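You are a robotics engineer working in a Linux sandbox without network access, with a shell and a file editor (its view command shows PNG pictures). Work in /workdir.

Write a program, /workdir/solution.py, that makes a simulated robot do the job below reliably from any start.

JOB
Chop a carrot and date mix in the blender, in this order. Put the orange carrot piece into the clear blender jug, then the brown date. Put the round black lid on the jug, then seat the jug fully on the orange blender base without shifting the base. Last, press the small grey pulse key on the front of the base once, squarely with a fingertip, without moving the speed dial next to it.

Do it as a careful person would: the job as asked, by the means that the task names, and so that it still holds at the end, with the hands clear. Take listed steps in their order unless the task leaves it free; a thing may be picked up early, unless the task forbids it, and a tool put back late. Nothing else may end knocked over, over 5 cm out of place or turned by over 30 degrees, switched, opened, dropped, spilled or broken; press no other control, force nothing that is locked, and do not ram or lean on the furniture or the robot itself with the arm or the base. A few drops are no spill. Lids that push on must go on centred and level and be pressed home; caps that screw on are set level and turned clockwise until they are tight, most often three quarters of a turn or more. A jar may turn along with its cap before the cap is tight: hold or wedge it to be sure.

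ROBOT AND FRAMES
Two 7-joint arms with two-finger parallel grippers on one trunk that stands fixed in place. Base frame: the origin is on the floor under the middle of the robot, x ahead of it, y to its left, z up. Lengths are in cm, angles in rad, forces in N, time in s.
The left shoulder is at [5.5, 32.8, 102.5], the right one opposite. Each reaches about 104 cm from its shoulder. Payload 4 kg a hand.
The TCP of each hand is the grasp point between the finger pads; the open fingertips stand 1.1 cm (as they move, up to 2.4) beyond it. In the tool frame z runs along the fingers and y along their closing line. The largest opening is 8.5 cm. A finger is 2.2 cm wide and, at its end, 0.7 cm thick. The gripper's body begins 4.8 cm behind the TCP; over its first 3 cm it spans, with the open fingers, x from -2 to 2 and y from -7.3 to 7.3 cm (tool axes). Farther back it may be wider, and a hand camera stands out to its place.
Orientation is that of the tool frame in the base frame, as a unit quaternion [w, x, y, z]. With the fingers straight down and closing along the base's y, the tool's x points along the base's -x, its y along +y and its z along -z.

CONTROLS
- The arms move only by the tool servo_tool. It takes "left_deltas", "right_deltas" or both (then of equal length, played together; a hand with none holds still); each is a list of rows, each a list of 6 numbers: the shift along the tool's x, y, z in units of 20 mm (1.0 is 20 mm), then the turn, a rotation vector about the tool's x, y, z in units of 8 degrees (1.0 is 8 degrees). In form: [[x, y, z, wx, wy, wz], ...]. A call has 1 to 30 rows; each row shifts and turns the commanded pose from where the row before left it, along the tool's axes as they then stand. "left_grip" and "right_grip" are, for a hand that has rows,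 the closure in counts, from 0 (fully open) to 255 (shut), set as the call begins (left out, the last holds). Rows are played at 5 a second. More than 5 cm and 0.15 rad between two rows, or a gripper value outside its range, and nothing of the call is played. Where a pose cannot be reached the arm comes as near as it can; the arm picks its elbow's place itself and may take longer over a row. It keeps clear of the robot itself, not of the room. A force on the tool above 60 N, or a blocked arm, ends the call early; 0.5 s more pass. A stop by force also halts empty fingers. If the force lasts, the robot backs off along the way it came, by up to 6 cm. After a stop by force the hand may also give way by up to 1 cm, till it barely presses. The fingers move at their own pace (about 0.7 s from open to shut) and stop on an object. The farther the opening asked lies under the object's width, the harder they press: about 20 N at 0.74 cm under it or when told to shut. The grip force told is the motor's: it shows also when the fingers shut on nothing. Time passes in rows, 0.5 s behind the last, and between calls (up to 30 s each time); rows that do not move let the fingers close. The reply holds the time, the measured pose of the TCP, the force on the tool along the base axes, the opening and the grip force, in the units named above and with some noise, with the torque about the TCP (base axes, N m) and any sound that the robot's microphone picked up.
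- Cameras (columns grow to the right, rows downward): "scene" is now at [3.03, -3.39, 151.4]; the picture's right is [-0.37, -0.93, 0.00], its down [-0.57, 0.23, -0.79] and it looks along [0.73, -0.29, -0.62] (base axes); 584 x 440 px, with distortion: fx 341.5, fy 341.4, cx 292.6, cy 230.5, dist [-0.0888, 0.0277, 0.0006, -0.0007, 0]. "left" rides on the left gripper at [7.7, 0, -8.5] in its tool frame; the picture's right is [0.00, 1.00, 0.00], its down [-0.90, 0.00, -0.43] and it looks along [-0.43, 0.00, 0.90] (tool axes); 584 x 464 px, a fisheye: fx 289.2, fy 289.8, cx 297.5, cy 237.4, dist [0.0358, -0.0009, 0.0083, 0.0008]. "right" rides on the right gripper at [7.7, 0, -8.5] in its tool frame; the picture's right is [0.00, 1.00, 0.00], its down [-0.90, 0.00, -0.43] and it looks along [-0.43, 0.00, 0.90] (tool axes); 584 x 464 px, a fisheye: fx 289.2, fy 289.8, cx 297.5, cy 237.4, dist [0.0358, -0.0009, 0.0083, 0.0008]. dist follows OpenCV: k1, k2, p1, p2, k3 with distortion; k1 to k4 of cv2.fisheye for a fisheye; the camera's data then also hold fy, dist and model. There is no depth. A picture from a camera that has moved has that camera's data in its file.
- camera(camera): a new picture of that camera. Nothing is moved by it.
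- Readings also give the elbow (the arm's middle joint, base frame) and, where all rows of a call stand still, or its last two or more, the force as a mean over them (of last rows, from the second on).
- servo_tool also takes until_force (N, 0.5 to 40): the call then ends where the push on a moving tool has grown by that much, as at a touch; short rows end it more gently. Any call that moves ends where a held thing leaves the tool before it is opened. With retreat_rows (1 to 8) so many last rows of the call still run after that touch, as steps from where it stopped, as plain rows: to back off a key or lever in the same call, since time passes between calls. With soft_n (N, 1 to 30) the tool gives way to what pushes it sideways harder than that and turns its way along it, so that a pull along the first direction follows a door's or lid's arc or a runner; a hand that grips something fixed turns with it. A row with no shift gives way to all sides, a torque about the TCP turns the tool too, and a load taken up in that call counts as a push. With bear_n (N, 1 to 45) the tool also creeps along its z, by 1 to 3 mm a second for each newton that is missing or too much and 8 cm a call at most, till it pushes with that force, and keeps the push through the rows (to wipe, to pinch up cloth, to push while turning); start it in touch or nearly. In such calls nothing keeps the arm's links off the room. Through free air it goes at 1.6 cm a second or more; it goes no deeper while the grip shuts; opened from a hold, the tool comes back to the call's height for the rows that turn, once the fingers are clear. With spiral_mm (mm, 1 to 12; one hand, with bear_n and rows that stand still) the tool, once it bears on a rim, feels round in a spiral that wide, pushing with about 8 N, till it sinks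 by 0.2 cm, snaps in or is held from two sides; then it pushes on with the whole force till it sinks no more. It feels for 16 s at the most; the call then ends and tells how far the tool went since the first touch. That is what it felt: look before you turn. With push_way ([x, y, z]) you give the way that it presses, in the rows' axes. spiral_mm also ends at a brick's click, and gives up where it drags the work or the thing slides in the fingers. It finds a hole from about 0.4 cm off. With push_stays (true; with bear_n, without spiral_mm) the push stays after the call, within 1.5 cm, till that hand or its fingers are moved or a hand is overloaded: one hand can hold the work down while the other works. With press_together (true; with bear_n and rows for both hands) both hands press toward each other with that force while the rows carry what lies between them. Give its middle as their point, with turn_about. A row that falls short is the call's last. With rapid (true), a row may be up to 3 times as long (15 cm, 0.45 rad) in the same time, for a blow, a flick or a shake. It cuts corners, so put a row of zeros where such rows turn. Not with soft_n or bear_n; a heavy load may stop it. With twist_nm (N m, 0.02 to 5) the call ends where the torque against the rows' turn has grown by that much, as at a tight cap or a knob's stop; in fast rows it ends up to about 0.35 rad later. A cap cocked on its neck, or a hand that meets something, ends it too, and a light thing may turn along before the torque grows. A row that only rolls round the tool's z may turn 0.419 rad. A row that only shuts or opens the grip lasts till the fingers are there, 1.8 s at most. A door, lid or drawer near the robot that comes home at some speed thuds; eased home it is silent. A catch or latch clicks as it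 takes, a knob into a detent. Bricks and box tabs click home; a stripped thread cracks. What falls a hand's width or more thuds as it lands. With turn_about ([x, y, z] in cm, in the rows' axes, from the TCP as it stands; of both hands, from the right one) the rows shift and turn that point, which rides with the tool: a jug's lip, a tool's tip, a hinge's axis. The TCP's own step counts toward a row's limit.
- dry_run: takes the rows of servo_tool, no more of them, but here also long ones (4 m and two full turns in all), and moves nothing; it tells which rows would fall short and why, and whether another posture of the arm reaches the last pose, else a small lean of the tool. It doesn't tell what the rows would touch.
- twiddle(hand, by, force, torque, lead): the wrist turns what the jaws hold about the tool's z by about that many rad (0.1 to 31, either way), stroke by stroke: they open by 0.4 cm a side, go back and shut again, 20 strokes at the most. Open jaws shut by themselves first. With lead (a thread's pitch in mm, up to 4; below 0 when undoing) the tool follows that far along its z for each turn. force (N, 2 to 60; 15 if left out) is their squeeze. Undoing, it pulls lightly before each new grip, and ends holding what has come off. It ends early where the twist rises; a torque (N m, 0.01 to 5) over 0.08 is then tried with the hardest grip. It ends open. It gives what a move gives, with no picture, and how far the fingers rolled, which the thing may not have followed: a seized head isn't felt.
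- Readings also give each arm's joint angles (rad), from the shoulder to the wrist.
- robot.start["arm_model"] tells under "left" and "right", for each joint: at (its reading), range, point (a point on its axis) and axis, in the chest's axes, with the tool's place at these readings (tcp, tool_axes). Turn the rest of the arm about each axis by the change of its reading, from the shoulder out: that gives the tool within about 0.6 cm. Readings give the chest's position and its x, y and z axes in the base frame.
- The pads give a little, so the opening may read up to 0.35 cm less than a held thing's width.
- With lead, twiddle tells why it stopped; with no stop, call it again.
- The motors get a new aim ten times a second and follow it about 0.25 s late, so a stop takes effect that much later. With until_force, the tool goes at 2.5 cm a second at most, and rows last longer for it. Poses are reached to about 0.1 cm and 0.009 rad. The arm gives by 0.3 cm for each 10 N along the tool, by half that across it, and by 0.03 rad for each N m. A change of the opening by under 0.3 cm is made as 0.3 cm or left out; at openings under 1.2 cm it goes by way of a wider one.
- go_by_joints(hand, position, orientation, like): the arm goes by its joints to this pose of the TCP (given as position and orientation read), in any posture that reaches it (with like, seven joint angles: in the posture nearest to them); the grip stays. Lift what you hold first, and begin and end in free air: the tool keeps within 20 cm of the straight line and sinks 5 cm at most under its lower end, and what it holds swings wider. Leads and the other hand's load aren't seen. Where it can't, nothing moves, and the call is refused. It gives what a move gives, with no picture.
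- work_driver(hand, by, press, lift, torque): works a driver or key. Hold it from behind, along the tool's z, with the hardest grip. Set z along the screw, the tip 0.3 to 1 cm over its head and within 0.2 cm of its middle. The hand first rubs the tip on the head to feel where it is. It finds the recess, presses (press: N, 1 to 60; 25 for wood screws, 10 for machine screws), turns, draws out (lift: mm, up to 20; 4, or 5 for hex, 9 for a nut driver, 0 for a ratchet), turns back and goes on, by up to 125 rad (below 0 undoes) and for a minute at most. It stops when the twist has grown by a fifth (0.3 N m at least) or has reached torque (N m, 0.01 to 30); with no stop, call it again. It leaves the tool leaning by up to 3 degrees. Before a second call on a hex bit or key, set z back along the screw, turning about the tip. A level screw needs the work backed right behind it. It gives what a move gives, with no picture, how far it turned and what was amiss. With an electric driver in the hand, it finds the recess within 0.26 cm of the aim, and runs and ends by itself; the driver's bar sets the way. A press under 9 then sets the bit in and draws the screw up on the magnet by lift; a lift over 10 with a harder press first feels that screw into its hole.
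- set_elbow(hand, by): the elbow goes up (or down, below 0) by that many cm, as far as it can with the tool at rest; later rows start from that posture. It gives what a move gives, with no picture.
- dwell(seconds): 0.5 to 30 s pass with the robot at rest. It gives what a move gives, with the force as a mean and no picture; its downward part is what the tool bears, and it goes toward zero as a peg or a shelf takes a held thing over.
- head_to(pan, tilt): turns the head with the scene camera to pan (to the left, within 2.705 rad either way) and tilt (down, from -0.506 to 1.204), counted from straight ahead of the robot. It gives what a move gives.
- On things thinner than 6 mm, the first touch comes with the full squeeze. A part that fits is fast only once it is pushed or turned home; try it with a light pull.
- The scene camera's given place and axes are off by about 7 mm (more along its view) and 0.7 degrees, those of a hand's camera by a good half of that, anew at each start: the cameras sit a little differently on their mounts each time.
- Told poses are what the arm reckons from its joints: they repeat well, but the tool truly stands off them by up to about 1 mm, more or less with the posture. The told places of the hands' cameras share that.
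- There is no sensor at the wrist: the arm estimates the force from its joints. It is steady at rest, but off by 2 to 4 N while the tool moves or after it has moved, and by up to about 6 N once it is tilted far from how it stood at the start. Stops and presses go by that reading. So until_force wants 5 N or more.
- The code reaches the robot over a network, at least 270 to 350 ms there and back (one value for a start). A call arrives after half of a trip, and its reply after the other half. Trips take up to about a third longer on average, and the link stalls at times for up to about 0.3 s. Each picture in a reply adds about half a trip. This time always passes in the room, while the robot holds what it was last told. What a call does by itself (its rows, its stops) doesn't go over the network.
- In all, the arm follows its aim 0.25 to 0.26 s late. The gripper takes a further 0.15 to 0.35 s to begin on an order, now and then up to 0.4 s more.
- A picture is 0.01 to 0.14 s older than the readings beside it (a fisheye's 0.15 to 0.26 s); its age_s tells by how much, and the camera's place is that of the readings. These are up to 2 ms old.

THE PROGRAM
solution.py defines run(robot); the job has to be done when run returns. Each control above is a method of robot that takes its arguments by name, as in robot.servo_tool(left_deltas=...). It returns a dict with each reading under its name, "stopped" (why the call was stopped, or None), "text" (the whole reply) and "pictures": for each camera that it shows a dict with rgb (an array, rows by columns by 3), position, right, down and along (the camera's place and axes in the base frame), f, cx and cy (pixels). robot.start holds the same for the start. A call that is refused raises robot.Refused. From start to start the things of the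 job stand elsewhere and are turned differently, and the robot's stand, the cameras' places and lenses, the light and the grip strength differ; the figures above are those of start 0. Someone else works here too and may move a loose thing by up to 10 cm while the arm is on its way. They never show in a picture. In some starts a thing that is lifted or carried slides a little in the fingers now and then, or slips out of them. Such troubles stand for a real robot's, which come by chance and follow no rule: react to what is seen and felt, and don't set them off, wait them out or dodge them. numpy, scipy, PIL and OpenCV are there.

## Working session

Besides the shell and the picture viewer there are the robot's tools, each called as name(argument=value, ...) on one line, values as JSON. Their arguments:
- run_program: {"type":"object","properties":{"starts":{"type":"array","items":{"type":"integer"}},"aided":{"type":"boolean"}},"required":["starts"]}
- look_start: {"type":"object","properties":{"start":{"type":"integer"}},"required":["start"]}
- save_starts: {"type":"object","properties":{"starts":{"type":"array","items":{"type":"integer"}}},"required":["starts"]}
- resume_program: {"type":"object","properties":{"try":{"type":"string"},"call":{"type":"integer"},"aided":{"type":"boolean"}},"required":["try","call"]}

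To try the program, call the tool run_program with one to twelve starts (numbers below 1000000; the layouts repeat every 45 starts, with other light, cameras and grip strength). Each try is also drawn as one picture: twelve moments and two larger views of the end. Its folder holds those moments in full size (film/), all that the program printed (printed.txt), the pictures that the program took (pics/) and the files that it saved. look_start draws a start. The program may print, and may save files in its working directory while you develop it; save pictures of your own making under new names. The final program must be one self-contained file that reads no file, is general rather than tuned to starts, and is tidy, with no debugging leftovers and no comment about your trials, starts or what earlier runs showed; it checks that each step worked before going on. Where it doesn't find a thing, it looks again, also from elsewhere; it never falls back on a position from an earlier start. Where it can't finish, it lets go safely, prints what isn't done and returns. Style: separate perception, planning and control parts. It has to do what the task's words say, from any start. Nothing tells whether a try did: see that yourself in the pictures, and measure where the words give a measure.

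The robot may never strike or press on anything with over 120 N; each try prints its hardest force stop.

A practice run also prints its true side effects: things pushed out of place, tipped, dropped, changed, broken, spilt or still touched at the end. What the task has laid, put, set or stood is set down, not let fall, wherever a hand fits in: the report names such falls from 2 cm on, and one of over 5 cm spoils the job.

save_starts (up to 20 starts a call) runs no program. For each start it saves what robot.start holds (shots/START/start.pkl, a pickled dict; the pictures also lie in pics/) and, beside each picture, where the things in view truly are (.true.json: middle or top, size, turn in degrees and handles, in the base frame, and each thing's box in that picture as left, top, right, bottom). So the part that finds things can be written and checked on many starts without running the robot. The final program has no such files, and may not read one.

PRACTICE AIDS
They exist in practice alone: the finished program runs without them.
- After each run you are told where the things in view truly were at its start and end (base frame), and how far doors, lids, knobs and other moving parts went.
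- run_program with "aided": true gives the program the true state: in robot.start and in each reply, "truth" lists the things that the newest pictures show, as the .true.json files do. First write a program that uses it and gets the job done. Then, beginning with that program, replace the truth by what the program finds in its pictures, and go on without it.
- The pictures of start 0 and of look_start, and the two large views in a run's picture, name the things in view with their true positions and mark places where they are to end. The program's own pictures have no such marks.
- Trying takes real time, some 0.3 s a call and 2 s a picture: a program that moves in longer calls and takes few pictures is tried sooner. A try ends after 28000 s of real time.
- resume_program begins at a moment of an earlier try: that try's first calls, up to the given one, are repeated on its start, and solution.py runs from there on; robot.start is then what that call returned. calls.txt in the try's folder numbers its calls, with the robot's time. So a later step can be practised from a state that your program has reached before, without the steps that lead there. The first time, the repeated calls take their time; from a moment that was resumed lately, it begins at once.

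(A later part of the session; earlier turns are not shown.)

```bash
cd /workdir && cat src/a_head.py src/d_control.py
```

```text
"""Carrot and date into the blender jug, lid on, jug onto the base, one pulse.

Lengths are in cm, angles in rad, forces in N, all in the robot's base frame unless said otherwise.
The parts are: geometry, perception, planning, control, and the steps of the job.
"""
from contextlib import suppress
from copy import copy
from dataclasses import dataclass, field, replace
from functools import partial
from itertools import islice, product

import cv2
import numpy as np
from scipy import ndimage
from scipy.spatial.transform import Rotation

# ======================================================================================
# Geometry
# ======================================================================================

UP = np.array([0.0, 0.0, 1.0])
DEG = np.pi / 180
RANDOM = np.random.default_rng(0)


class Trouble(Exception):
    """A step has not worked."""


class OutOfReach(Trouble):
    """No free way was found."""


class Missed(Trouble):
    """A thing has not come to its place, but may stay in the hand for another go."""


class Slipped(Trouble):
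    """The fingers have lost what they held."""


def unit(v):
    return v / np.maximum(norm(v), 1e-12)[..., None]


def norm(v):
    return np.sqrt(np.einsum("...i,...i", v, v))


def wrap(angle):
    return (angle + np.pi) % (2 * np.pi) - np.pi


def heading(yaw):
    return np.stack([np.cos(yaw), np.sin(yaw), np.zeros_like(yaw, float)], -1)


def bearing(v):
    return np.arctan2(v[..., 1], v[..., 0])


def turn(rotvec):
    return Rotation.from_rotvec(rotvec).as_matrix()


def turn_vector(matrix):
    return Rotation.from_matrix(matrix).as_rotvec()


@dataclass(eq=False)
class Pose:
    """A frame: its origin p and its axes, the columns of R."""
    p: np.ndarray
    R: np.ndarray = field(default_factory=lambda: np.eye(3))

    @staticmethod
    def upright(p, yaw=0.0):
        return Pose(np.array(p, float), turn(UP * yaw))

    def __matmul__(self, other):
        return Pose(self.at(other.p), self.R @ other.R)

    def at(self, local):
        return np.asarray(local, float) @ self.R.T + self.p

    def local(self, points):
        return (np.asarray(points, float) - self.p) @ self.R

    def inverse(self):
        return Pose(-self.p @ self.R, self.R.T)

    def shifted(self, by):
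        return Pose(self.p + by, self.R)

    def back(self, distance):
        return self.shifted(-distance * self.R[:, 2])

    def turned(self, rotvec, about):
        matrix = turn(rotvec)
        return Pose(about + matrix @ (self.p - about), matrix @ self.R)

    def angle_to(self, other):
        return norm(turn_vector(self.R.T @ other.R))

    def gap_to(self, other, lever):
        """The distance to another pose, with the turn between them counted at a lever's length."""
        return norm(other.p - self.p) + lever * self.angle_to(other)

    def steps_to(self, other, step, turn_step):
        """Evenly spaced poses on the straight way to another pose, that one included."""
        spin = turn_vector(self.R.T @ other.R)
        count = int(np.ceil(max(norm(other.p - self.p) / step, norm(spin) / turn_step, 1e-6)))
        return [Pose(self.p + (other.p - self.p) * t, self.R @ turn(spin * t))
                for t in np.arange(1, count + 1) / count]

    def steps_along(self, poses, step):
        """Poses at most a step apart on the way through these poses; turns count at a lever of 25 cm."""
        return [pose for start, end in zip([self] + poses, poses) for pose in start.steps_to(end, step, step / 25)]

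    @property
    def yaw(self):
        return bearing(self.R[:, 0])

    @property
    def tilt(self):
        return np.arccos(np.clip(self.R[2, 2], -1, 1))


def tool_pose(p, yaw, pitch, roll=0.0):
    """Fingers pointing to the heading yaw, pitch below level; at roll 0 the camera is on top."""
    z = np.cos(pitch) * heading(yaw) - np.sin(pitch) * UP
    x = np.sin(pitch) * heading(yaw) + np.cos(pitch) * UP
    return Pose(np.array(p, float), np.column_stack([x, np.cross(z, x), z]) @ turn(UP * roll))


@dataclass(eq=False)
class Column:
    """An upright round solid, hollow if it has a bore. The margin is the distance to keep from it."""
    foot: np.ndarray
    radius: float
    height: float
    margin: float = 4.0
    bore: float = -np.inf

    def distance(self, points):
        local = points - self.foot
        radius = np.hypot(local[..., 0], local[..., 1])
        out = np.maximum(radius - self.radius, self.bore - radius)
        over = np.abs(local[..., 2] - self.height / 2) - self.height / 2
        return np.hypot(np.maximum(out, 0), np.maximum(over, 0)) + np.minimum(np.maximum(out, over), 0)


@dataclass(eq=False)
class Box:
    """A solid between two corners in a frame."""
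    frame: Pose
    low: tuple
    high: tuple
    margin: float = 4.0

    def distance(self, points):
        local = self.frame.local(points)
        out = np.maximum(self.low - local, local - self.high)
        return norm(np.maximum(out, 0)) + np.minimum(out.max(-1), 0)


class Drop(Box):
    """Room in which a load would fall to the floor if it slipped; only the load is to keep out of it."""


@dataclass(eq=False)
class Rod:
    """A solid around the line between two points."""
    a: np.ndarray
    b: np.ndarray
    radius: float
    margin: float = 4.0

    def distance(self, points):
        along = self.b - self.a
        t = np.clip(((points - self.a) * along).sum(-1) / (along * along).sum(-1), 0, 1)
        return norm(points - self.a - t[..., None] * along) - self.radius


@dataclass(eq=False)
class Group:
    """Several solids taken as one."""
    solids: list
    margin: float = 4.0

    def distance(self, points):
        return np.min([solid.distance(points) for solid in self.solids], 0)


# ======================================================================================
# The robot's build
# ======================================================================================

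SIDES = ("left", "right")
FULL_OPENING = 8.5
BODY = [Column(np.zeros(3), 9.0, 140.0, 2.0), Column(UP * 140, 12.0, 25.0, 1.0),
        Box(Pose(np.zeros(3)), (-15, -45, 0), (20, 45, 77))]
# Each link's balls lie between two joints, at some share of the way, and have a radius.
LINK_BALLS = ([(1, 3, t, 5.8) for t in (0.25, 0.4, 0.55, 0.7)] + [(1, 3, 0.85, 6.5), (1, 3, 1.0, 7.5), (3, 5, 0.2, 6.5)]
              + [(3, 5, t, 5.5) for t in (0.4, 0.6, 0.8)] + [(3, 5, 1.0, 6.5)])
UPPER_ARM_WEIGHT, FOREARM_WEIGHT, HAND_WEIGHT = 22.8, 15.8, 26.3
HAND_MIDDLE = (0.5, 0.0, -15.6)
SHOULDER_STRENGTH = 39.0  # N m


def fingertip(opening):
    """How far the fingertips stand beyond the TCP."""
    return 2.45 - 1.35 * (max(opening, 0) / FULL_OPENING) ** 2.3


def hand_balls(opening):
    """Balls (x, y, z, radius in the tool frame) that cover the fingers, gripper, camera and wrist."""
    half, tip = opening / 2, fingertip(opening)
    side = [(0, half + 0.4, tip - 1.1, 1.1), (0, half + 0.6, tip - 2.8, 1.3), (0, half + 1.5, tip - 5.4, 1.9),
            (0, 3.7 + 0.45 * half, -6.0, 2.0), (0, 4.4 + 0.2 * half, -8.0, 2.1), (0, 1.8, -7.0, 2.3),
            (8.2, 0.9, -10.0, 2.1), (-4.0, 0.9, -10.2, 2.3), (6.2, 2.8, -15.8, 2.5)]
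    middle = [(0, 0, z, 4.3) for z in (-12.5, -16.0, -19.5, -23.0, -27.0)] + [(6.2, 0, -15.8, 2.5)]
    return np.array(side + [(x, -y, z, r) for x, y, z, r in side] + middle)


class Chain:
    """Kinematics of one arm, for many postures at once."""

    def __init__(self, start, side):
        model = start["arm_model"][side]
        chest = Pose(np.array(start["chest position"]), np.array(start["chest axes"]).T)
        self.at = np.array(model["at"])
        self.low, self.high = np.array(model["range"]).T
        self.points = chest.at(model["point"])
        self.axes = unit(np.array(model["axis"]) @ chest.R.T)
        self.tool = chest @ Pose(np.array(model["tcp"]), turn(turn_vector(np.array(model["tool_axes"]).T)))
        self.skew = np.array([np.cross(np.eye(3), axis) for axis in self.axes])
        self.shoulder = self.points[1]
        self.wrist = self.tool.local(self.points[5])
        self.upper, self.lower = norm(np.diff(self.points[1::2], axis=0))

    def forward(self, q):
        """TCP, tool axes, joint places and joint axes of each posture."""
        change = (np.atleast_2d(q) - self.at)[:, :, None, None]
        turns = np.eye(3) + np.sin(change) * self.skew + (1 - np.cos(change)) * (self.skew @ self.skew)
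        R, shift = np.tile(np.eye(3), (len(change), 1, 1)), 0.0
        points, axes = [], []
        for j in range(7):
            points.append(R @ self.points[j] + shift)
            axes.append(R @ self.axes[j])
            R = R @ turns[:, j]
            shift = points[j] - R @ self.points[j]
        return R @ self.tool.p + shift, R @ self.tool.R, np.stack(points, 1), np.stack(axes, 1)

    def pose(self, q):
        tcp, R, _, _ = self.forward(q)
        return Pose(tcp[0], R[0])

    def elbow(self, q):
        return self.forward(q)[2][0, 3]

    def reach(self, q, p, R, rounds):
        """Bring postures to tool poses by the least joint motion, as the robot's servo does."""
        for _ in range(rounds):
            tcp, tool, points, axes = self.forward(q)
            twist = 0.5 * np.cross(tool, R, axis=-2).sum(-1)
            cosine = 0.5 * ((tool * R).sum((-1, -2)) - 1)
            error = np.hstack([(p - tcp) / 30, unit(twist) * np.arctan2(norm(twist), cosine)[:, None]])
            Jt = np.concatenate([np.cross(axes, tcp[:, None] - points) / 30, axes], 2)
            step = (Jt @ np.linalg.solve(Jt.transpose(0, 2, 1) @ Jt + 0.002 * np.eye(6), error[..., None]))[..., 0]
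            step /= np.maximum(1, 2 * np.abs(step).max(1, keepdims=True))
            q = np.clip(q + step, self.low + 0.03, self.high - 0.03)
        return q, norm(error) < 0.006

    def spans(self, poses):
        """Whether the wrist lies neither too near nor too far from the shoulder at all these tool poses."""
        span = norm(np.array([pose.at(self.wrist) for pose in poses]) - self.shoulder)
        cosine = (span ** 2 - self.upper ** 2 - self.lower ** 2) / (2 * self.upper * self.lower)
        return np.cos(self.high[3] - 0.03) < cosine.min() and cosine.max() < np.cos(0.25)

    def slack(self, q):
        """How far each posture is from a joint's end or from a straight elbow."""
        return np.minimum(np.minimum(q - self.low, self.high - q).min(-1), q[..., 3] - 0.2)

    def droop(self, q):
        """How far each posture's elbow is swung away from its highest place."""
        joints = self.forward(q)[2]
        line = unit(joints[:, 5] - self.shoulder)
        sides = unit(np.cross(line, joints[:, 3] - self.shoulder)), unit(np.cross(line, UP))
        return np.arccos(np.clip((sides[0] * sides[1]).sum(-1), -1, 1))

    def burden(self, q, weight, place):
        """The torque (N m) on the shoulder's lifting joint in each posture, with a weight at a place in the tool frame."""
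        tcp, R, joints, axes = self.forward(q)
        loads = ((UPPER_ARM_WEIGHT, joints[:, [1, 3]].mean(1)), (FOREARM_WEIGHT, joints[:, [3, 5]].mean(1)),
                 (HAND_WEIGHT, tcp + R @ HAND_MIDDLE), (weight, tcp + R @ place))
        moment = sum(force * (point - self.shoulder) for force, point in loads)
        return np.abs((np.cross(moment, UP) * axes[:, 1]).sum(-1)) / 100

    def balls(self, q, hand):
        """Centres and radii of balls that cover the links, and of the hand's balls, in each posture."""
        tcp, R, joints, _ = self.forward(q)
        links = np.stack([joints[:, a] + t * (joints[:, b] - joints[:, a]) for a, b, t, _ in LINK_BALLS], 1)
        centres = np.concatenate([links, hand[:, :3] @ R.transpose(0, 2, 1) + tcp[:, None]], 1)
        return centres, np.r_[[ball[3] for ball in LINK_BALLS], hand[:, 3]]


# ======================================================================================
# Control
# ======================================================================================

FAST, CAREFUL, SLOW = 3.0, 1.5, 0.5
TOUCH = 8.0


class Arm:
    """One arm with its gripper, what it holds, and the poses that lead it out of a tight place."""

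    def __init__(self, machine, side):
        self.machine, self.side = machine, side
        self.chain = Chain(machine.readings, side)
        self.load = None
        self.way_out = []
        self.handicap = 0.0

    def reading(self, name):
        return np.array(self.machine.readings[f"{self.side}_{name}"], float)

    @property
    def pose(self):
        return Pose(self.reading("position"), Rotation.from_quat(np.roll(self.reading("orientation"), -1)).as_matrix())

    @property
    def q(self):
        return self.reading("joint angles")

    @property
    def opening(self):
        return float(self.reading("gripper_width"))

    @property
    def force(self):
        return self.reading("ft_force")

    @property
    def torque(self):
        return self.reading("ft_torque")

    def hand(self, opening=None):
        """Balls that cover the hand and its load."""
        balls = hand_balls(self.opening if opening is None else opening)
        return balls if self.load is None else np.vstack([balls, self.load.balls()])

    def servo(self, poses, still=1, **more):
        """Play one row for each pose, and then some rows at rest. Tells whether a touch ended them."""
        steps = [start.inverse() @ end for start, end in zip([self.pose] + poses, poses)]
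        rows = [np.r_[step.p / 2, turn_vector(step.R) / (8 * DEG)].tolist() for step in steps] + [[0.0] * 6] * still
        stopped = self.machine.call("servo_tool", **{f"{self.side}_deltas": rows}, **more)["stopped"]
        touched = "as much as was asked" in stopped
        if not touched and ("blocked" in stopped or "force" in stopped):
            raise Trouble(f"the {self.side} arm met something")
        return touched

    def unload(self):
        """Note that the load has left the hand and should be somewhere below it."""
        load, self.load = self.load, None
        self.machine.kitchen.expect(load.name, Pose(np.r_[self.pose.p[:2], COUNTER]))
        return load

    def check_hold(self, stopped):
        """Notice if the fingers have lost what they pinched."""
        if self.load and self.load.width and ("left the tool" in stopped or self.opening < 0.4 * self.load.width):
            raise Slipped(f"the {self.unload().name} slipped out of the fingers")

    def set_opening(self, opening):
        counts = int(round(255 * (1 - np.clip(opening / FULL_OPENING, 0, 1))))
        self.servo([], still=7, **{f"{self.side}_grip": counts})

    def move(self, poses, step=FAST, until_force=None):
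        """Pass poses in straight lines, by rows of that length. Tells whether a touch ended the move."""
        guard = {} if until_force is None else {"until_force": until_force}
        stalls = 0
        while stalls < 3:
            way = self.pose.steps_along(poses, step)
            if self.servo(way[:29], **guard):
                return True
            reached = int(np.argmin([self.pose.gap_to(pose, 10) - 0.02 * i for i, pose in enumerate(way[:29])]))
            if len(way) <= 29 and self.pose.gap_to(way[-1], 10) < 0.35 + 0.2 * stalls:
                return False
            stalls += reached < 10
            poses = way[min(reached + 1, len(way) - 1):]
        raise Trouble(f"the {self.side} arm does not get to its aim")

    def follow(self, poses):
        """Pass poses part by part, for as long as the elbow goes the way that is foreseen. Tells whether it did."""
        way, q = self.pose.steps_along(poses, FAST), self.q[None]
        for part in np.array_split(np.array(way), np.ceil(len(way) / 10)):
            self.move(list(part))
            for pose in part:
                q, _ = self.chain.reach(q, pose.p, pose.R, 4)
            if norm(self.chain.elbow(q) - self.chain.elbow(self.q)) > 1.5:
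                return False
        return True

    def carry(self, poses, step, until_force=None):
        """Move such that the load passes these poses."""
        return self.move([pose @ self.load.grip.inverse() for pose in poses], step, until_force)

    def lower(self, by, until_force):
        """Aim lower, without making up for what holds the hand back. Tells whether that force was met."""
        return self.servo(self.pose.steps_to(self.pose.shifted(-by * UP), max(0.15, by / 26), 1), 3, until_force=until_force)

    def swing(self, q, splits=2):
        """Go by the joints to a posture. Tells whether the arm is then in it."""
        goal = self.chain.pose(q)
        try:
            reply = self.machine.call("go_by_joints", hand=self.side, position=goal.p.tolist(), like=q.tolist(),
                                      orientation=np.roll(Rotation.from_matrix(goal.R).as_quat(), 1).tolist())
        except self.machine.robot.Refused:
            return splits > 0 and self.swing((self.q + q) / 2, splits - 1) and self.swing(q, splits - 1)
        if reply["stopped"]:
            raise Trouble(f"the {self.side} arm was stopped on its way")
        return np.abs(self.q - q).max() < 0.3


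class Machine:
    """The robot with its newest readings, and its moves through the free room."""

    def __init__(self, robot, kitchen):
        self.robot, self.kitchen = robot, kitchen
        self.readings = dict(robot.start)
        self.clicks = 0
        self.arms = [Arm(self, side) for side in SIDES]

    def call(self, control, **arguments):
        reply = dict(getattr(self.robot, control)(**arguments))
        reply["stopped"] = reply.get("stopped") or ""
        self.readings.update(reply)
        self.clicks += "click" in reply["text"]
        for arm in self.arms:
            arm.check_hold(reply["stopped"])
        return reply

    def picture(self, camera):
        return self.call("camera", camera=camera)["pictures"][camera]

    def face(self, spot):
        sight = spot - self.robot.start["pictures"]["scene"]["position"][2] * UP
        self.call("head_to", pan=float(bearing(sight)), tilt=float(np.arctan2(-sight[2], norm(sight[:2]))))

    def other(self, arm):
        return self.arms[arm is self.arms[0]]

    def holder(self, name):
        return next((arm for arm in self.arms if arm.load and arm.load.name == name), None)

    def free_arms(self):
        return [arm for arm in self.arms if arm.load is None]

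    def planner(self, arm, errand, alone=False, over_counter=False):
        other = self.other(arm)
        fixed = [Rod(other.chain.shoulder, other.chain.shoulder - 30 * UP, 7.0)]
        fixed += [] if alone else arm_obstacles(other.chain, other.q)
        fixed += [self.kitchen.drop] if over_counter else []
        on_the_way = fixed + self.kitchen.obstacles({})
        within = fixed + self.kitchen.obstacles(errand.margins) + errand.keep_clear
        return ArmPlanner(arm.chain, arm.q, arm.hand(errand.opening), on_the_way, within, errand.lifts, errand.leeway)

    def best_arm(self, errands, arms=None):
        """The cost of the errands for the arm that suits them best, that arm and its plans."""
        best = np.inf, None, []
        for arm, extra in zip(arms or self.arms, (0, 0.3)):
            plans, extra = [], extra + arm.handicap
            for errand in errands:
                if extra + sum(plan.cost for plan in plans) + 0.4 < best[0]:
                    plans += self.planner(arm, errand, alone=True).plans(errand.options)[:1]
            cost = extra + sum(plan.cost for plan in plans)
            if len(plans) == len(errands) and cost < best[0]:
                best = cost, arm, plans
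        return best

    def assign(self, errands, arms=None):
        """Choose the arm for the errands, and take the other one out of its way."""
        _, arm, plans = self.best_arm(errands, arms)
        if arm is None:
            raise OutOfReach("neither arm finds room for it")
        other = self.other(arm)
        self.arms = [arm, other]
        postures = np.vstack([plan.postures[::-4] for plan in plans] + [plan.postures[0] for plan in plans])
        swept = [solid for q in postures for solid in arm_obstacles(arm.chain, q)]
        rest = rests(other.chain, other.pose, [Group(swept, 8.0)])
        if self.planner(other, rest).gaps(other.q, rest.keep_clear)[0, 0] < 0.6:
            self.approach(other, rest)
        return arm

    def travel(self, arm, errand, joint_cost=0.5):
        """Approach an errand, if need be by way of a rest; an arm that finds no way is less apt to be chosen again."""
        try:
            return self.approach(arm, errand, joint_cost)
        except OutOfReach:
            arm.handicap += 2.0
            if arm.load is not None:
                raise
        self.approach(arm, rests(arm.chain, arm.pose, []))
        return self.approach(arm, errand)

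    def approach(self, arm, errand, joint_cost=0.5):
        """Take an arm to the beginning of the best option, and give that option's poses."""
        if errand.opening is not None and errand.opening < arm.opening - 0.3:
            arm.set_opening(errand.opening)
        loaded = over_counter = arm.load is not None
        for _ in range(8):
            planner = self.planner(arm, errand, over_counter=over_counter)
            plan, route = planner.first_passable(planner.plans(errand.options, joint_cost + loaded))
            if plan is None and not over_counter:
                break
            if plan is None:
                over_counter = False
            elif route is not None:
                all(arm.swing(q) for q in route)
                joint_cost += 1
            elif arm.follow(plan.lead):
                if errand.opening is not None and errand.opening > arm.opening + 0.3:
                    arm.set_opening(errand.opening)
                return plan.option.poses
        raise OutOfReach(f"the {arm.side} arm finds no free way")
```

```bash
cd /workdir && cat src/b3_find.py src/b4_kitchen.py
```

```text
# ======================================================================================
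# Perception: finding the things
# ======================================================================================

def find_mount_error(views, mount):
    """How a hand camera truly sits against its told place, from the open fingers in its pictures."""
    fingers = Edges(OPEN_GRIPPER.points - mount.p, OPEN_GRIPPER.along, OPEN_GRIPPER.lighter)
    steps = np.arange(-1, 1.01, 0.14)
    places = mount.p + np.stack(np.meshgrid(steps, steps, 1.5 * steps), -1).reshape(-1, 3)
    scores = outline_scores(views, lambda eye: fingers, [Pose(places)], 2.5)[0]
    matches = [fit_outline(views, lambda eye: fingers, Pose(places[i]), [0.3] * 3 + [0.005] * 3, (7, 5, 3, 2, 2))
               for i in best_apart(scores, places, 0.35, 4)]
    best = max(matches, key=lambda match: match.support)
    return Match(mount.inverse() @ Pose(mount.p) @ best.pose.inverse() @ mount, best.support, best.seen)


def white_of(picture):
    """The colour in which a camera shows grey things."""
    pixels = picture["rgb"][::3, ::3].reshape(-1, 3).astype(float)
    pixels = pixels[pixels.mean(1) >= min(30, np.median(pixels.mean(1)))] + 1
    return np.median(pixels / pixels.mean(1, keepdims=True), 0)


def is_orange(rgb):
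    red, green, blue = np.moveaxis(rgb, -1, 0)
    return (red > 1.75 * blue) & (red > 1.28 * green) & (green > 1.18 * blue) & (red > 45)


@dataclass(eq=False)
class Patch:
    """A level square to search, kept to the inside of a box if one is given, and how far things may lean on it."""
    centre: np.ndarray
    radius: float
    bounds: object = None
    lean: float = 0.0

    def grid(self, step):
        steps = np.arange(-self.radius, self.radius + step / 2, step)
        return self.centre + np.dstack([*np.meshgrid(steps, steps), np.zeros((len(steps), len(steps)))])

    def holds(self, points):
        return np.ones(points.shape[:-1], bool) if self.bounds is None else self.bounds.distance(points) <= 0

    def places(self, step):
        points = self.grid(step).reshape(-1, 3)
        return points[self.holds(points)]


def likely_poses(view, outline, patch, yaws, count, step=0.8, height=0.0):
    """The upright poses on a patch at which the outline of a thing of that height matches a picture best."""
    places = patch.places(step)
    sights = unit(places[:, None] + np.outer([0, 0.5, 1], height * UP) - view.eye)
    places = places[(sights @ view.camera.R[:, 2]).max(1) > np.cos(60 * DEG)]
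    if not len(places):
        return []
    blur = np.clip(0.45 * step * view.focal[0] / np.median(norm(places + height / 2 * UP - view.eye)), 1.2, 5)
    scores = outline_scores([view], outline, [Pose.upright(places, yaw) for yaw in yaws], blur)
    return [Pose.upright(places[i], yaws[np.argmax(scores[:, i])]) for i in best_apart(scores.max(0), places, 2.0, count)]


def best_match(matches, support, seen):
    return max((match for match in matches if match.support >= support and match.seen >= seen),
               key=lambda match: match.support, default=None)


def find_base(view, level, last=None):
    """The blender's base: where it last stood, or else among the large orange areas of a picture."""
    if last is not None:
        match = refit_base(view, last)
        if best_match([match], 0.55, 70) or best_match([match], 0.7, 40):
            return match
    orange = (is_orange(cv2.GaussianBlur(view.rgb, (0, 0), 1.0)) & (view.free > 0.5)).astype(np.uint8)
    _, _, stats, middles = cv2.connectedComponentsWithStats(cv2.morphologyEx(orange, cv2.MORPH_CLOSE, np.ones((15, 15))))
    matches = []
    for i in 1 + np.argsort(-stats[1:, 4])[:2]:
        spot = view.on_level(middles[i], level + 11)
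        if stats[i, 4] * (norm(spot - view.eye) / view.focal[0]) ** 2 < 35:
            continue
        away = bearing(spot - view.eye)
        patch = Patch(spot + 4 * heading(away) - 11 * UP, 11)
        for guess in likely_poses(view, base_outline, patch, away + np.arange(-70, 71, 14) * DEG, 3, 1.0, 18):
            matches.append(refit_base(view, guess))
    return best_match(matches, 0.5, 70)


def refit_base(view, guess):
    return fit_outline([view], joined(base_outline, key_outline), guess, (1.5, 1.5, 0.5, 0, 0, 0.15), (8, 5, 3, 2, 2))


def find_jug(view, patch, lidded, last=None):
    """The standing jug; where its handle is not seen it keeps its last turn."""
    body, handle = joined(foot_outline, wall_outline, rim_outline), handle_outline
    coarse, yaws = joined(body, shadow_outline), [last.yaw if last else 0.0]
    if lidded:
        body = coarse = joined(partial(below_lid, joined(partial(foot_outline, lidded=True), wall_outline)), top_outline)
        handle = partial(below_lid, handle_outline)
    guesses = [guess for rough in likely_poses(view, coarse, patch, yaws, 3, height=25)
               for guess in likely_poses(view, body, Patch(rough.p, 2.25), yaws, 1, 0.25, 25)] + ([last] if last else [])
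    matches = [fit_outline([view], body, guess, (1, 1, 0.3, patch.lean, patch.lean, 0), (8, 5, 3, 2, 2))
               for guess in guesses]
    plain = best_match(matches, 0.4, 50) or best_match(matches, 0.7, 35)
    match = plain or (last and best_match(matches[-1:], 0.3, 50))
    if match is None:
        return None
    turns = [match.pose @ Pose.upright(np.zeros(3), angle) for angle in np.arange(0, 360, 3) * DEG]
    blur = np.clip(0.25 * view.focal[0] / norm(match.pose.p + 16 * UP - view.eye), 1.2, 5)
    guess = turns[np.argmax(outline_scores([view], handle, turns, blur))]
    support = 0.45 if last and guess.gap_to(last, 10) < 3 else 0.65
    turned = best_match([fit_outline([view], handle, guess, (0.2, 0.2, 0.2, 0, 0, 0.06))], support, 24)
    if turned is None:
        sure = overhead(view.eye - match.pose.p) or (match.support > 0.62 and match.seen > 75)
        return plain and replace(match, whole=False, sure=sure)
    return fit_outline([view], joined(body, handle), turned.pose, (0.5, 0.5, 0.2, patch.lean, patch.lean, 0.06))


def find_hooked_jug(view, guess):
    """The jug with the fingers in its handle; its foot strays mostly along them or downward."""
    outline = joined(wall_outline, top_outline, handle_outline, foot_outline)
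    matches = [fit_outline([view], outline, guess.shifted(guess.R @ [0, along, -down]), (0.2, 0.5, 0.4, 0.02, 0.02, 0.03),
                           (20, 12, 8, 5, 3, 3), 16 * UP) for along, down in ((0, 0), (0, 0.7), (-0.6, 0), (0.6, 0))]
    match = best_match(matches, 0.42, 30)
    return match and replace(match, pose=Pose(guess.at(guess.local(match.pose.p) * [0.5, 1, 1]), guess.R))


def find_lid(view, patch):
    """The lid, lying with its knob up."""
    matches = [fit_outline([view], lid_outline, guess, (1, 1, 0.15 + 10 * patch.lean, patch.lean, patch.lean, 0),
                           (10, 6, 4, 3, 2, 2)) for guess in likely_poses(view, lid_outline, patch, [0.0], 3)]
    return best_match([match for match in matches if is_black_disc(view, match.pose)], 0.5, 20)


def find_held_lid(view, guess):
    """The lid in the fingers, where it may have slid or sagged."""
    matches = [fit_outline([view], lid_outline, guess.shifted(guess.R @ [along, 0, -down]), (0.6, 0.15, 0.5, 0.01, 0.06, 0),
                           (14, 8, 4, 3, 2)) for along in (0, -1, 1) for down in (0, 1)]
    return best_match(matches, 0.5, 14)


def find_lid_on_jug(view, jug):
    return find_lid(view, Patch(jug.at(LID_ON_JUG.p), 4, lean=0.06))


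def find_jug_on_base(view, jug, base):
    """The poses of the base and of the jug on it, whose foot is hidden in the ring."""
    outline = joined(partial(below_lid, joined(wall_outline, handle_outline)), top_outline)
    jug = best_match([fit_outline([view], outline, jug.turned(UP * swing, jug.p).shifted(UP * lift),
                                  (1, 1, 0.7, 0.05, 0.05, 0.1), (10, 6, 4, 3, 2, 2))
                      for swing in (0, -0.12, 0.12) for lift in (0, 1.5)], 0.5, 60)
    base = find_base(view, base.p[2], base)
    return jug and base and (base.pose, jug.pose)


def is_black_disc(view, lid):
    shades = []
    for radii in ((2, 4, 5.5, 7), (9.5, 11)):
        points = lid.at(np.vstack([ROUND * radius + 2 * UP for radius in radii]))
        shades.append(sample(view.channels, view.project(points))[view.sees(points), GREY])
    return min(map(len, shades)) > 20 and np.percentile(shades[0], 80) < 0.72 * np.median(shades[1])


def top_view(view, patch, height, step):
    """A patch as seen from above at some height: its points, their colours and which of them are seen."""
    points = patch.grid(step) + UP * height
    return points, sample(cv2.GaussianBlur(view.rgb, (0, 0), 0.8), view.project(points)), view.sees(points)


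def spot_pose(view, points, height):
    """The pose of a thing that covers these points of a top view at half its depth, which is smeared along the sight."""
    middle = points.mean(0)
    slant = (middle - view.eye)[:2] / (view.eye - middle)[2]
    _, axes = np.linalg.eigh(np.cov(points[:, :2].T) - np.outer(slant, slant) * height ** 2 / 3)
    return Pose.upright(middle - height * UP, bearing(axes[:, 1]))


def find_carrot(view, patch, step=0.15):
    """The carrot piece: an orange spot of its size that is wholly in view."""
    length, radius, height = CARROT_HALF
    points, colours, seen = top_view(view, patch, height, step)
    labels, _ = ndimage.label(ndimage.binary_opening(is_orange(colours), iterations=3))
    matches = []
    for number, box in enumerate(ndimage.find_objects(labels), 1):
        inside = labels[box] == number
        pose = spot_pose(view, points[box][inside], height)
        share = inside.sum() * step ** 2 / (4 * length * radius) * unit(view.eye - pose.at(height * UP))[2]
        if patch.holds(pose.p) and seen[box][inside].mean() > 0.8:
            matches.append(Match(pose, min(share, 1 / share), inside.sum()))
    return best_match(matches, 0.4, 1)


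def fit_oval(tone, seed, slant, blur, step):
    """The date's outline near a seed in a top view: how well the tone drops across it, its middle, turn and points."""
    middles = seed + np.array(list(product(np.arange(-1.2, 1.3, 0.2), repeat=2))) / step
    fits = []
    for yaw, radius in product(np.arange(0, 180, 10) * DEG, (0.7, 1.0)):
        axes = turn(UP * yaw)[:2, :2] * [DATE_HALF[0], radius]
        shape = np.linalg.cholesky(axes @ axes.T + np.outer(slant, slant) / 2)
        rim, out = ROUND[::2, :2] @ shape.T / step, blur / step * unit(ROUND[::2, :2] @ np.linalg.inv(shape))
        drops = np.tanh(2 * (sample(tone, middles[:, None] + rim - out) - sample(tone, middles[:, None] + rim + out)))
        fits.append((drops.mean(1).max(), middles[np.argmax(drops.mean(1))], yaw, rim))
    return max(fits, key=lambda fit: fit[0])


def find_date(view, patch, step=0.2):
    """The date: an oval that is browner than all around it and, on the counter, darker than the stone's veins."""
    points, colours, seen = top_view(view, patch, DATE_HALF[2], step)
    red, green, blue = cv2.split(cv2.GaussianBlur(colours, (0, 0), 0.17 / step) + 1)
    shade, redness = green + blue, 2 * red / (green + blue)
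    layers = np.dstack([np.log(redness ** 3 / shade), -np.log(shade), redness])
    shifts = np.round(ROUND[::3, :2] * 2.8 / step).astype(int)
    around = np.sort([np.roll(shade, shift, (0, 1)) for shift in shifts], 0)[2:6].mean(0)
    seeds = (1 - shade / around) * np.clip((redness - 1.06) / 0.1, 0, 1) * seen * patch.holds(points)
    matches = []
    for i in best_apart(seeds.ravel() - 0.2, points.reshape(-1, 3), 2.5, 10):
        sight = points.reshape(-1, 3)[i] - view.eye
        seed, blur = np.unravel_index(i, seeds.shape)[::-1], max(0.3, norm(sight) / 200)
        sharpness, middle, yaw, rim = fit_oval(layers[..., 0].copy(), seed, sight[:2] / sight[2], blur, step)
        inside = np.median(sample(layers, middle + np.vstack([0.3 * rim, 0.65 * rim])), 0)
        contrast, darkness, _ = inside - np.median(sample(layers, middle + 3 / step * ROUND[:, :2]), 0)
        outline = sample(points, middle + rim)
        dark = darkness > 0.62 - norm(sight) / 400 or patch.centre[2] > COUNTER + 1
        if dark and contrast > 0.7 and 1.1 < inside[2] < 1.55 and view.sees(outline).mean() > 0.85:
            matches.append(Match(Pose.upright(outline.mean(0) - DATE_HALF[2] * UP, yaw), sharpness - blur / 2.5, len(rim),
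                                 sure=sharpness > 0.8 and contrast > 1.1 and unit(-sight)[2] > 0.52))
    return best_match(matches, 0.58, 1)


def find_piece(name, view, patch):
    return (find_carrot if name == "carrot" else find_date)(view, patch)


def find_in_jug(name, view, jug):
    floor = jug.at(JUG_FOOT[2] * UP)
    return find_piece(name, view, Patch(floor, 9, Column(floor - UP, JUG_FLOOR_RADIUS, 10)))


# ======================================================================================
# Perception: the cameras and what is known of the room
# ======================================================================================

COUNTER = 84.9


class Eyes:
    """Makes views of pictures. Pictures that show a hand's open fingers correct the place of its camera."""
    FINGER_VIEWS = 4

    def __init__(self, pictures):
        self.whites = {camera: [] for camera in pictures}
        self.errors = {camera: Pose(np.zeros(3)) for camera in pictures}
        self.finger_views = {side: [] for side in SIDES}

    def view(self, camera, picture, arms, of_load=False):
        """A view without the parts that the arms hide; their loads hide things too, unless the view is of them."""
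        self.whites[camera].append(white_of(picture))
        for arm in arms:
            if arm.side == camera and arm.load is None and abs(arm.opening - FULL_OPENING) < 0.1:
                self.calibrate(camera, picture, arm.pose)
        balls = [arm.chain.balls(arm.q, hand_balls(arm.opening) if of_load else arm.hand()) for arm in arms]
        blockers = np.vstack([np.column_stack([centres[0], radii]) for centres, radii in balls])
        return View(picture, told_camera(picture) @ self.errors[camera], np.median(self.whites[camera], 0), blockers)

    def calibrate(self, side, picture, tool):
        views = self.finger_views[side]
        if len(views) < self.FINGER_VIEWS:
            mount = views[0].camera if views else tool.inverse() @ told_camera(picture)
            views.append(View(picture, mount))
            match = find_mount_error(views, mount)
            if match.support > 0.4:
                self.errors[side] = match.pose

    def align_head(self, sightings):
        """Turn the head's camera so that it sees things where the hands' cameras saw them at the same time."""
        turns = [np.cross(unit(view.camera.local(match.pose.p)), unit(view.camera.local(near.pose.p)))
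                 for (name, view, match), (same, hand_view, near) in product(sightings, repeat=2)
                 if name == same and hand_view.fisheye and not view.fisheye and norm(match.pose.p - near.pose.p) < 6]
        if turns:
            self.errors["scene"] = Pose(np.zeros(3), turn(np.median(turns, 0)))


class Kitchen:
    """The things as last seen, and the zones to keep out of, laid out from where the blender's base is found."""

    def __init__(self):
        self.things, self.ranges = {}, {}
        self.loose = ["base", "jug", "lid", "carrot", "date"]
        self.lidded = self.handle_seen = False
        self.frame = self.worktop = self.drop = None
        self.zones = [Box(Pose(np.zeros(3)), (-200, -200, 0), (200, 200, COUNTER + 18), 2.0)]

    def lay_out(self, base):
        frame = self.frame = Pose.upright(np.r_[base.p[:2], COUNTER], base.yaw)
        self.worktop = Box(frame, (-30, -15, -5), (15, 105, 50))
        self.drop = Drop(frame, (-300, -300, -90), (-28, 300, 200), 7.0)
        counter = [Box(frame, (-28, -60, -90), (30, 300, -0.5), 0.8), Box(frame, (-28, -60, -90), (30, 300, -4))]
        walls = [Box(frame, (20, -200, -90), (90, 300, 200)), Box(frame, (-300, -100, -90), (90, -47, 200))]
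        cupboards = [Box(frame, (-15, 18, 68), (30, 300, 200)), Box(frame, (-300, -60, 68), (-55, -12, 200))]
        sink = [Box(frame, (-300, -60, -90), (-38, 13, 3), 2.5)]
        juicer = [Column(frame.at([2.7, y, 0]), radius, height) for y, radius, height in (
            (29.3, 9.8, 25), (29.3, 4.8, 36), (41, 6.4, 24))] + [Rod(*frame.at([[-5, 29.5, 19], [-9.5, 29.5, 15.5]]), 2.2)]
        vessels = [Column(frame.at([x, y, 0]), radius, height) for x, y, radius, height in (
            (-50.5, -17, 9.2, 35), (-50.5, -17, 4, 43), (-71.5, -6, 12.8, 39), (-71.5, -6, 5, 49), (-88.5, -0.6, 3.6, 33),
            (-7, -21, 8, 25), (-22.5, -39, 13, 25), (-10, 114, 17, 17))]
        cutlery = [Column(frame.at([0, 58, 0]), 7.4, 13), Column(frame.at([-0.5, 55.5, 13]), 10, 6)]
        self.zones = counter + walls + cupboards + sink + vessels + [Group(juicer, 3.5), Group(cutlery)]

    def solids(self):
        """The things' names and shapes."""
        for name, pose in self.things.items():
            if name == "base":
                yield name, Box(pose, (-11, -9.8, 0), (9.8, 9.8, 15.5), 2.0)
                yield name, Column(pose.p, 6.5, BASE_RING[3], 2.0)
            elif name == "jug":
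                yield name, Column(pose.p, 5.8, 9, 3.0)
                yield name, Column(pose.p + 9 * UP, 6.7, 9, 3.0, bore=5.9)
                yield name, Column(pose.p + 18 * UP, 7.5, 7, 3.0, bore=6.9)
                yield "handle", Rod(pose.at([10, 0, 10]), pose.at([10, 0, 22]), 1.5, 3.0)
            elif name in PIECES:
                length, radius, _ = PIECES[name]
                yield name, Rod(pose.at([radius - length, 0, radius]), pose.at([length - radius, 0, radius]), radius, 1.5)
            if name == "lid" or (name == "jug" and self.lidded):
                underside = pose.p if name == "lid" else pose.at(LID_ON_JUG.p)
                yield name, Column(underside, 8.0, 3.0, 2.0)
                yield name, Column(underside, 3.0, 5.2, 2.0)

    def obstacles(self, margins):
        """All obstacles; some things may be given other margins, and with a margin of 0 they are left out."""
        solids = [replace(solid, margin=margins.get(name, solid.margin)) for name, solid in self.solids()]
        return BODY + self.zones + [solid for solid in solids if solid.margin > 0]

    def patch(self, name, anywhere):
        if anywhere or name not in self.things:
            return Patch(self.frame.at([-8, 45, 0]), 62, self.worktop)
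        last = self.things[name].p
        return Patch(last, 14, lean=0.06) if last[2] > COUNTER + 5 else Patch(np.r_[last[:2], COUNTER], 14)

    def look_alikes(self, name):
        """Balls around the other orange and brown things, and around what shows through the jug and its handle."""
        balls = [("base", (0, 0, 10), 14), ("jug", (0, 0, 6), 6.5), ("jug", (9, 0, 13), 3.5), ("jug", (9, 0, 19), 3.5),
                 ("carrot", (0, 0, 1.5), 3.4), ("room", (-2, 59, 15), 8)]
        frames = dict(self.things, room=self.frame)
        return [np.r_[frames[other].at(place), radius] for other, place, radius in balls
                if other != name and other in frames]

    def find(self, name, view, anywhere):
        """Look for a thing in a view, near its last place or anywhere on the counter."""
        if name == "base":
            return find_base(view, COUNTER, self.things.get(name))
        if self.frame is None:
            return None
        patch = self.patch(name, anywhere)
        if name == "jug":
            return find_jug(view, patch, self.lidded, self.things.get(name))
        if name == "lid":
            return find_lid(view, patch)
        return find_piece(name, view.without(self.look_alikes(name)), patch)

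    def spot(self, name, view, anywhere=False, wanted=True):
        """Find a thing and note its pose; an earlier sighting from nearer by holds till the thing is seen to move.

        An unsure match at a new place only counts for a piece that is wanted, since a closer look will follow."""
        match = self.find(name, view, anywhere)
        if match is None:
            return None
        last = self.things.get(name)
        if name in PIECES and last is not None and match.pose.angle_to(last) > np.pi / 2:
            match.pose = match.pose.turned(np.pi * UP, match.pose.p)
        distance = norm(match.pose.p - view.eye)
        moved = last is None or match.pose.gap_to(last, 4) > 0.6 + (max(distance, self.ranges[name]) / 60) ** 2
        if moved and not (match.sure or (wanted and name in PIECES)):
            return None
        if name == "jug":
            self.handle_seen = match.whole or (self.handle_seen and not moved)
        if moved or distance < 1.2 * self.ranges[name]:
            if name == "base" and (last is None or (not moved and norm((last.p - self.frame.p)[:2]) < 0.1)):
                self.lay_out(match.pose)
            self.things[name], self.ranges[name] = match.pose, distance
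        return match

    def take_away(self, name):
        self.loose.remove(name)
        return self.things.pop(name)

    def expect(self, name, pose):
        """Note that a thing is out of the hand, and where it should now be."""
        if name not in self.loose:
            self.loose.append(name)
        self.things[name], self.ranges[name] = Pose.upright(pose.p, 0.0 if name == "lid" else pose.yaw), 80.0
```

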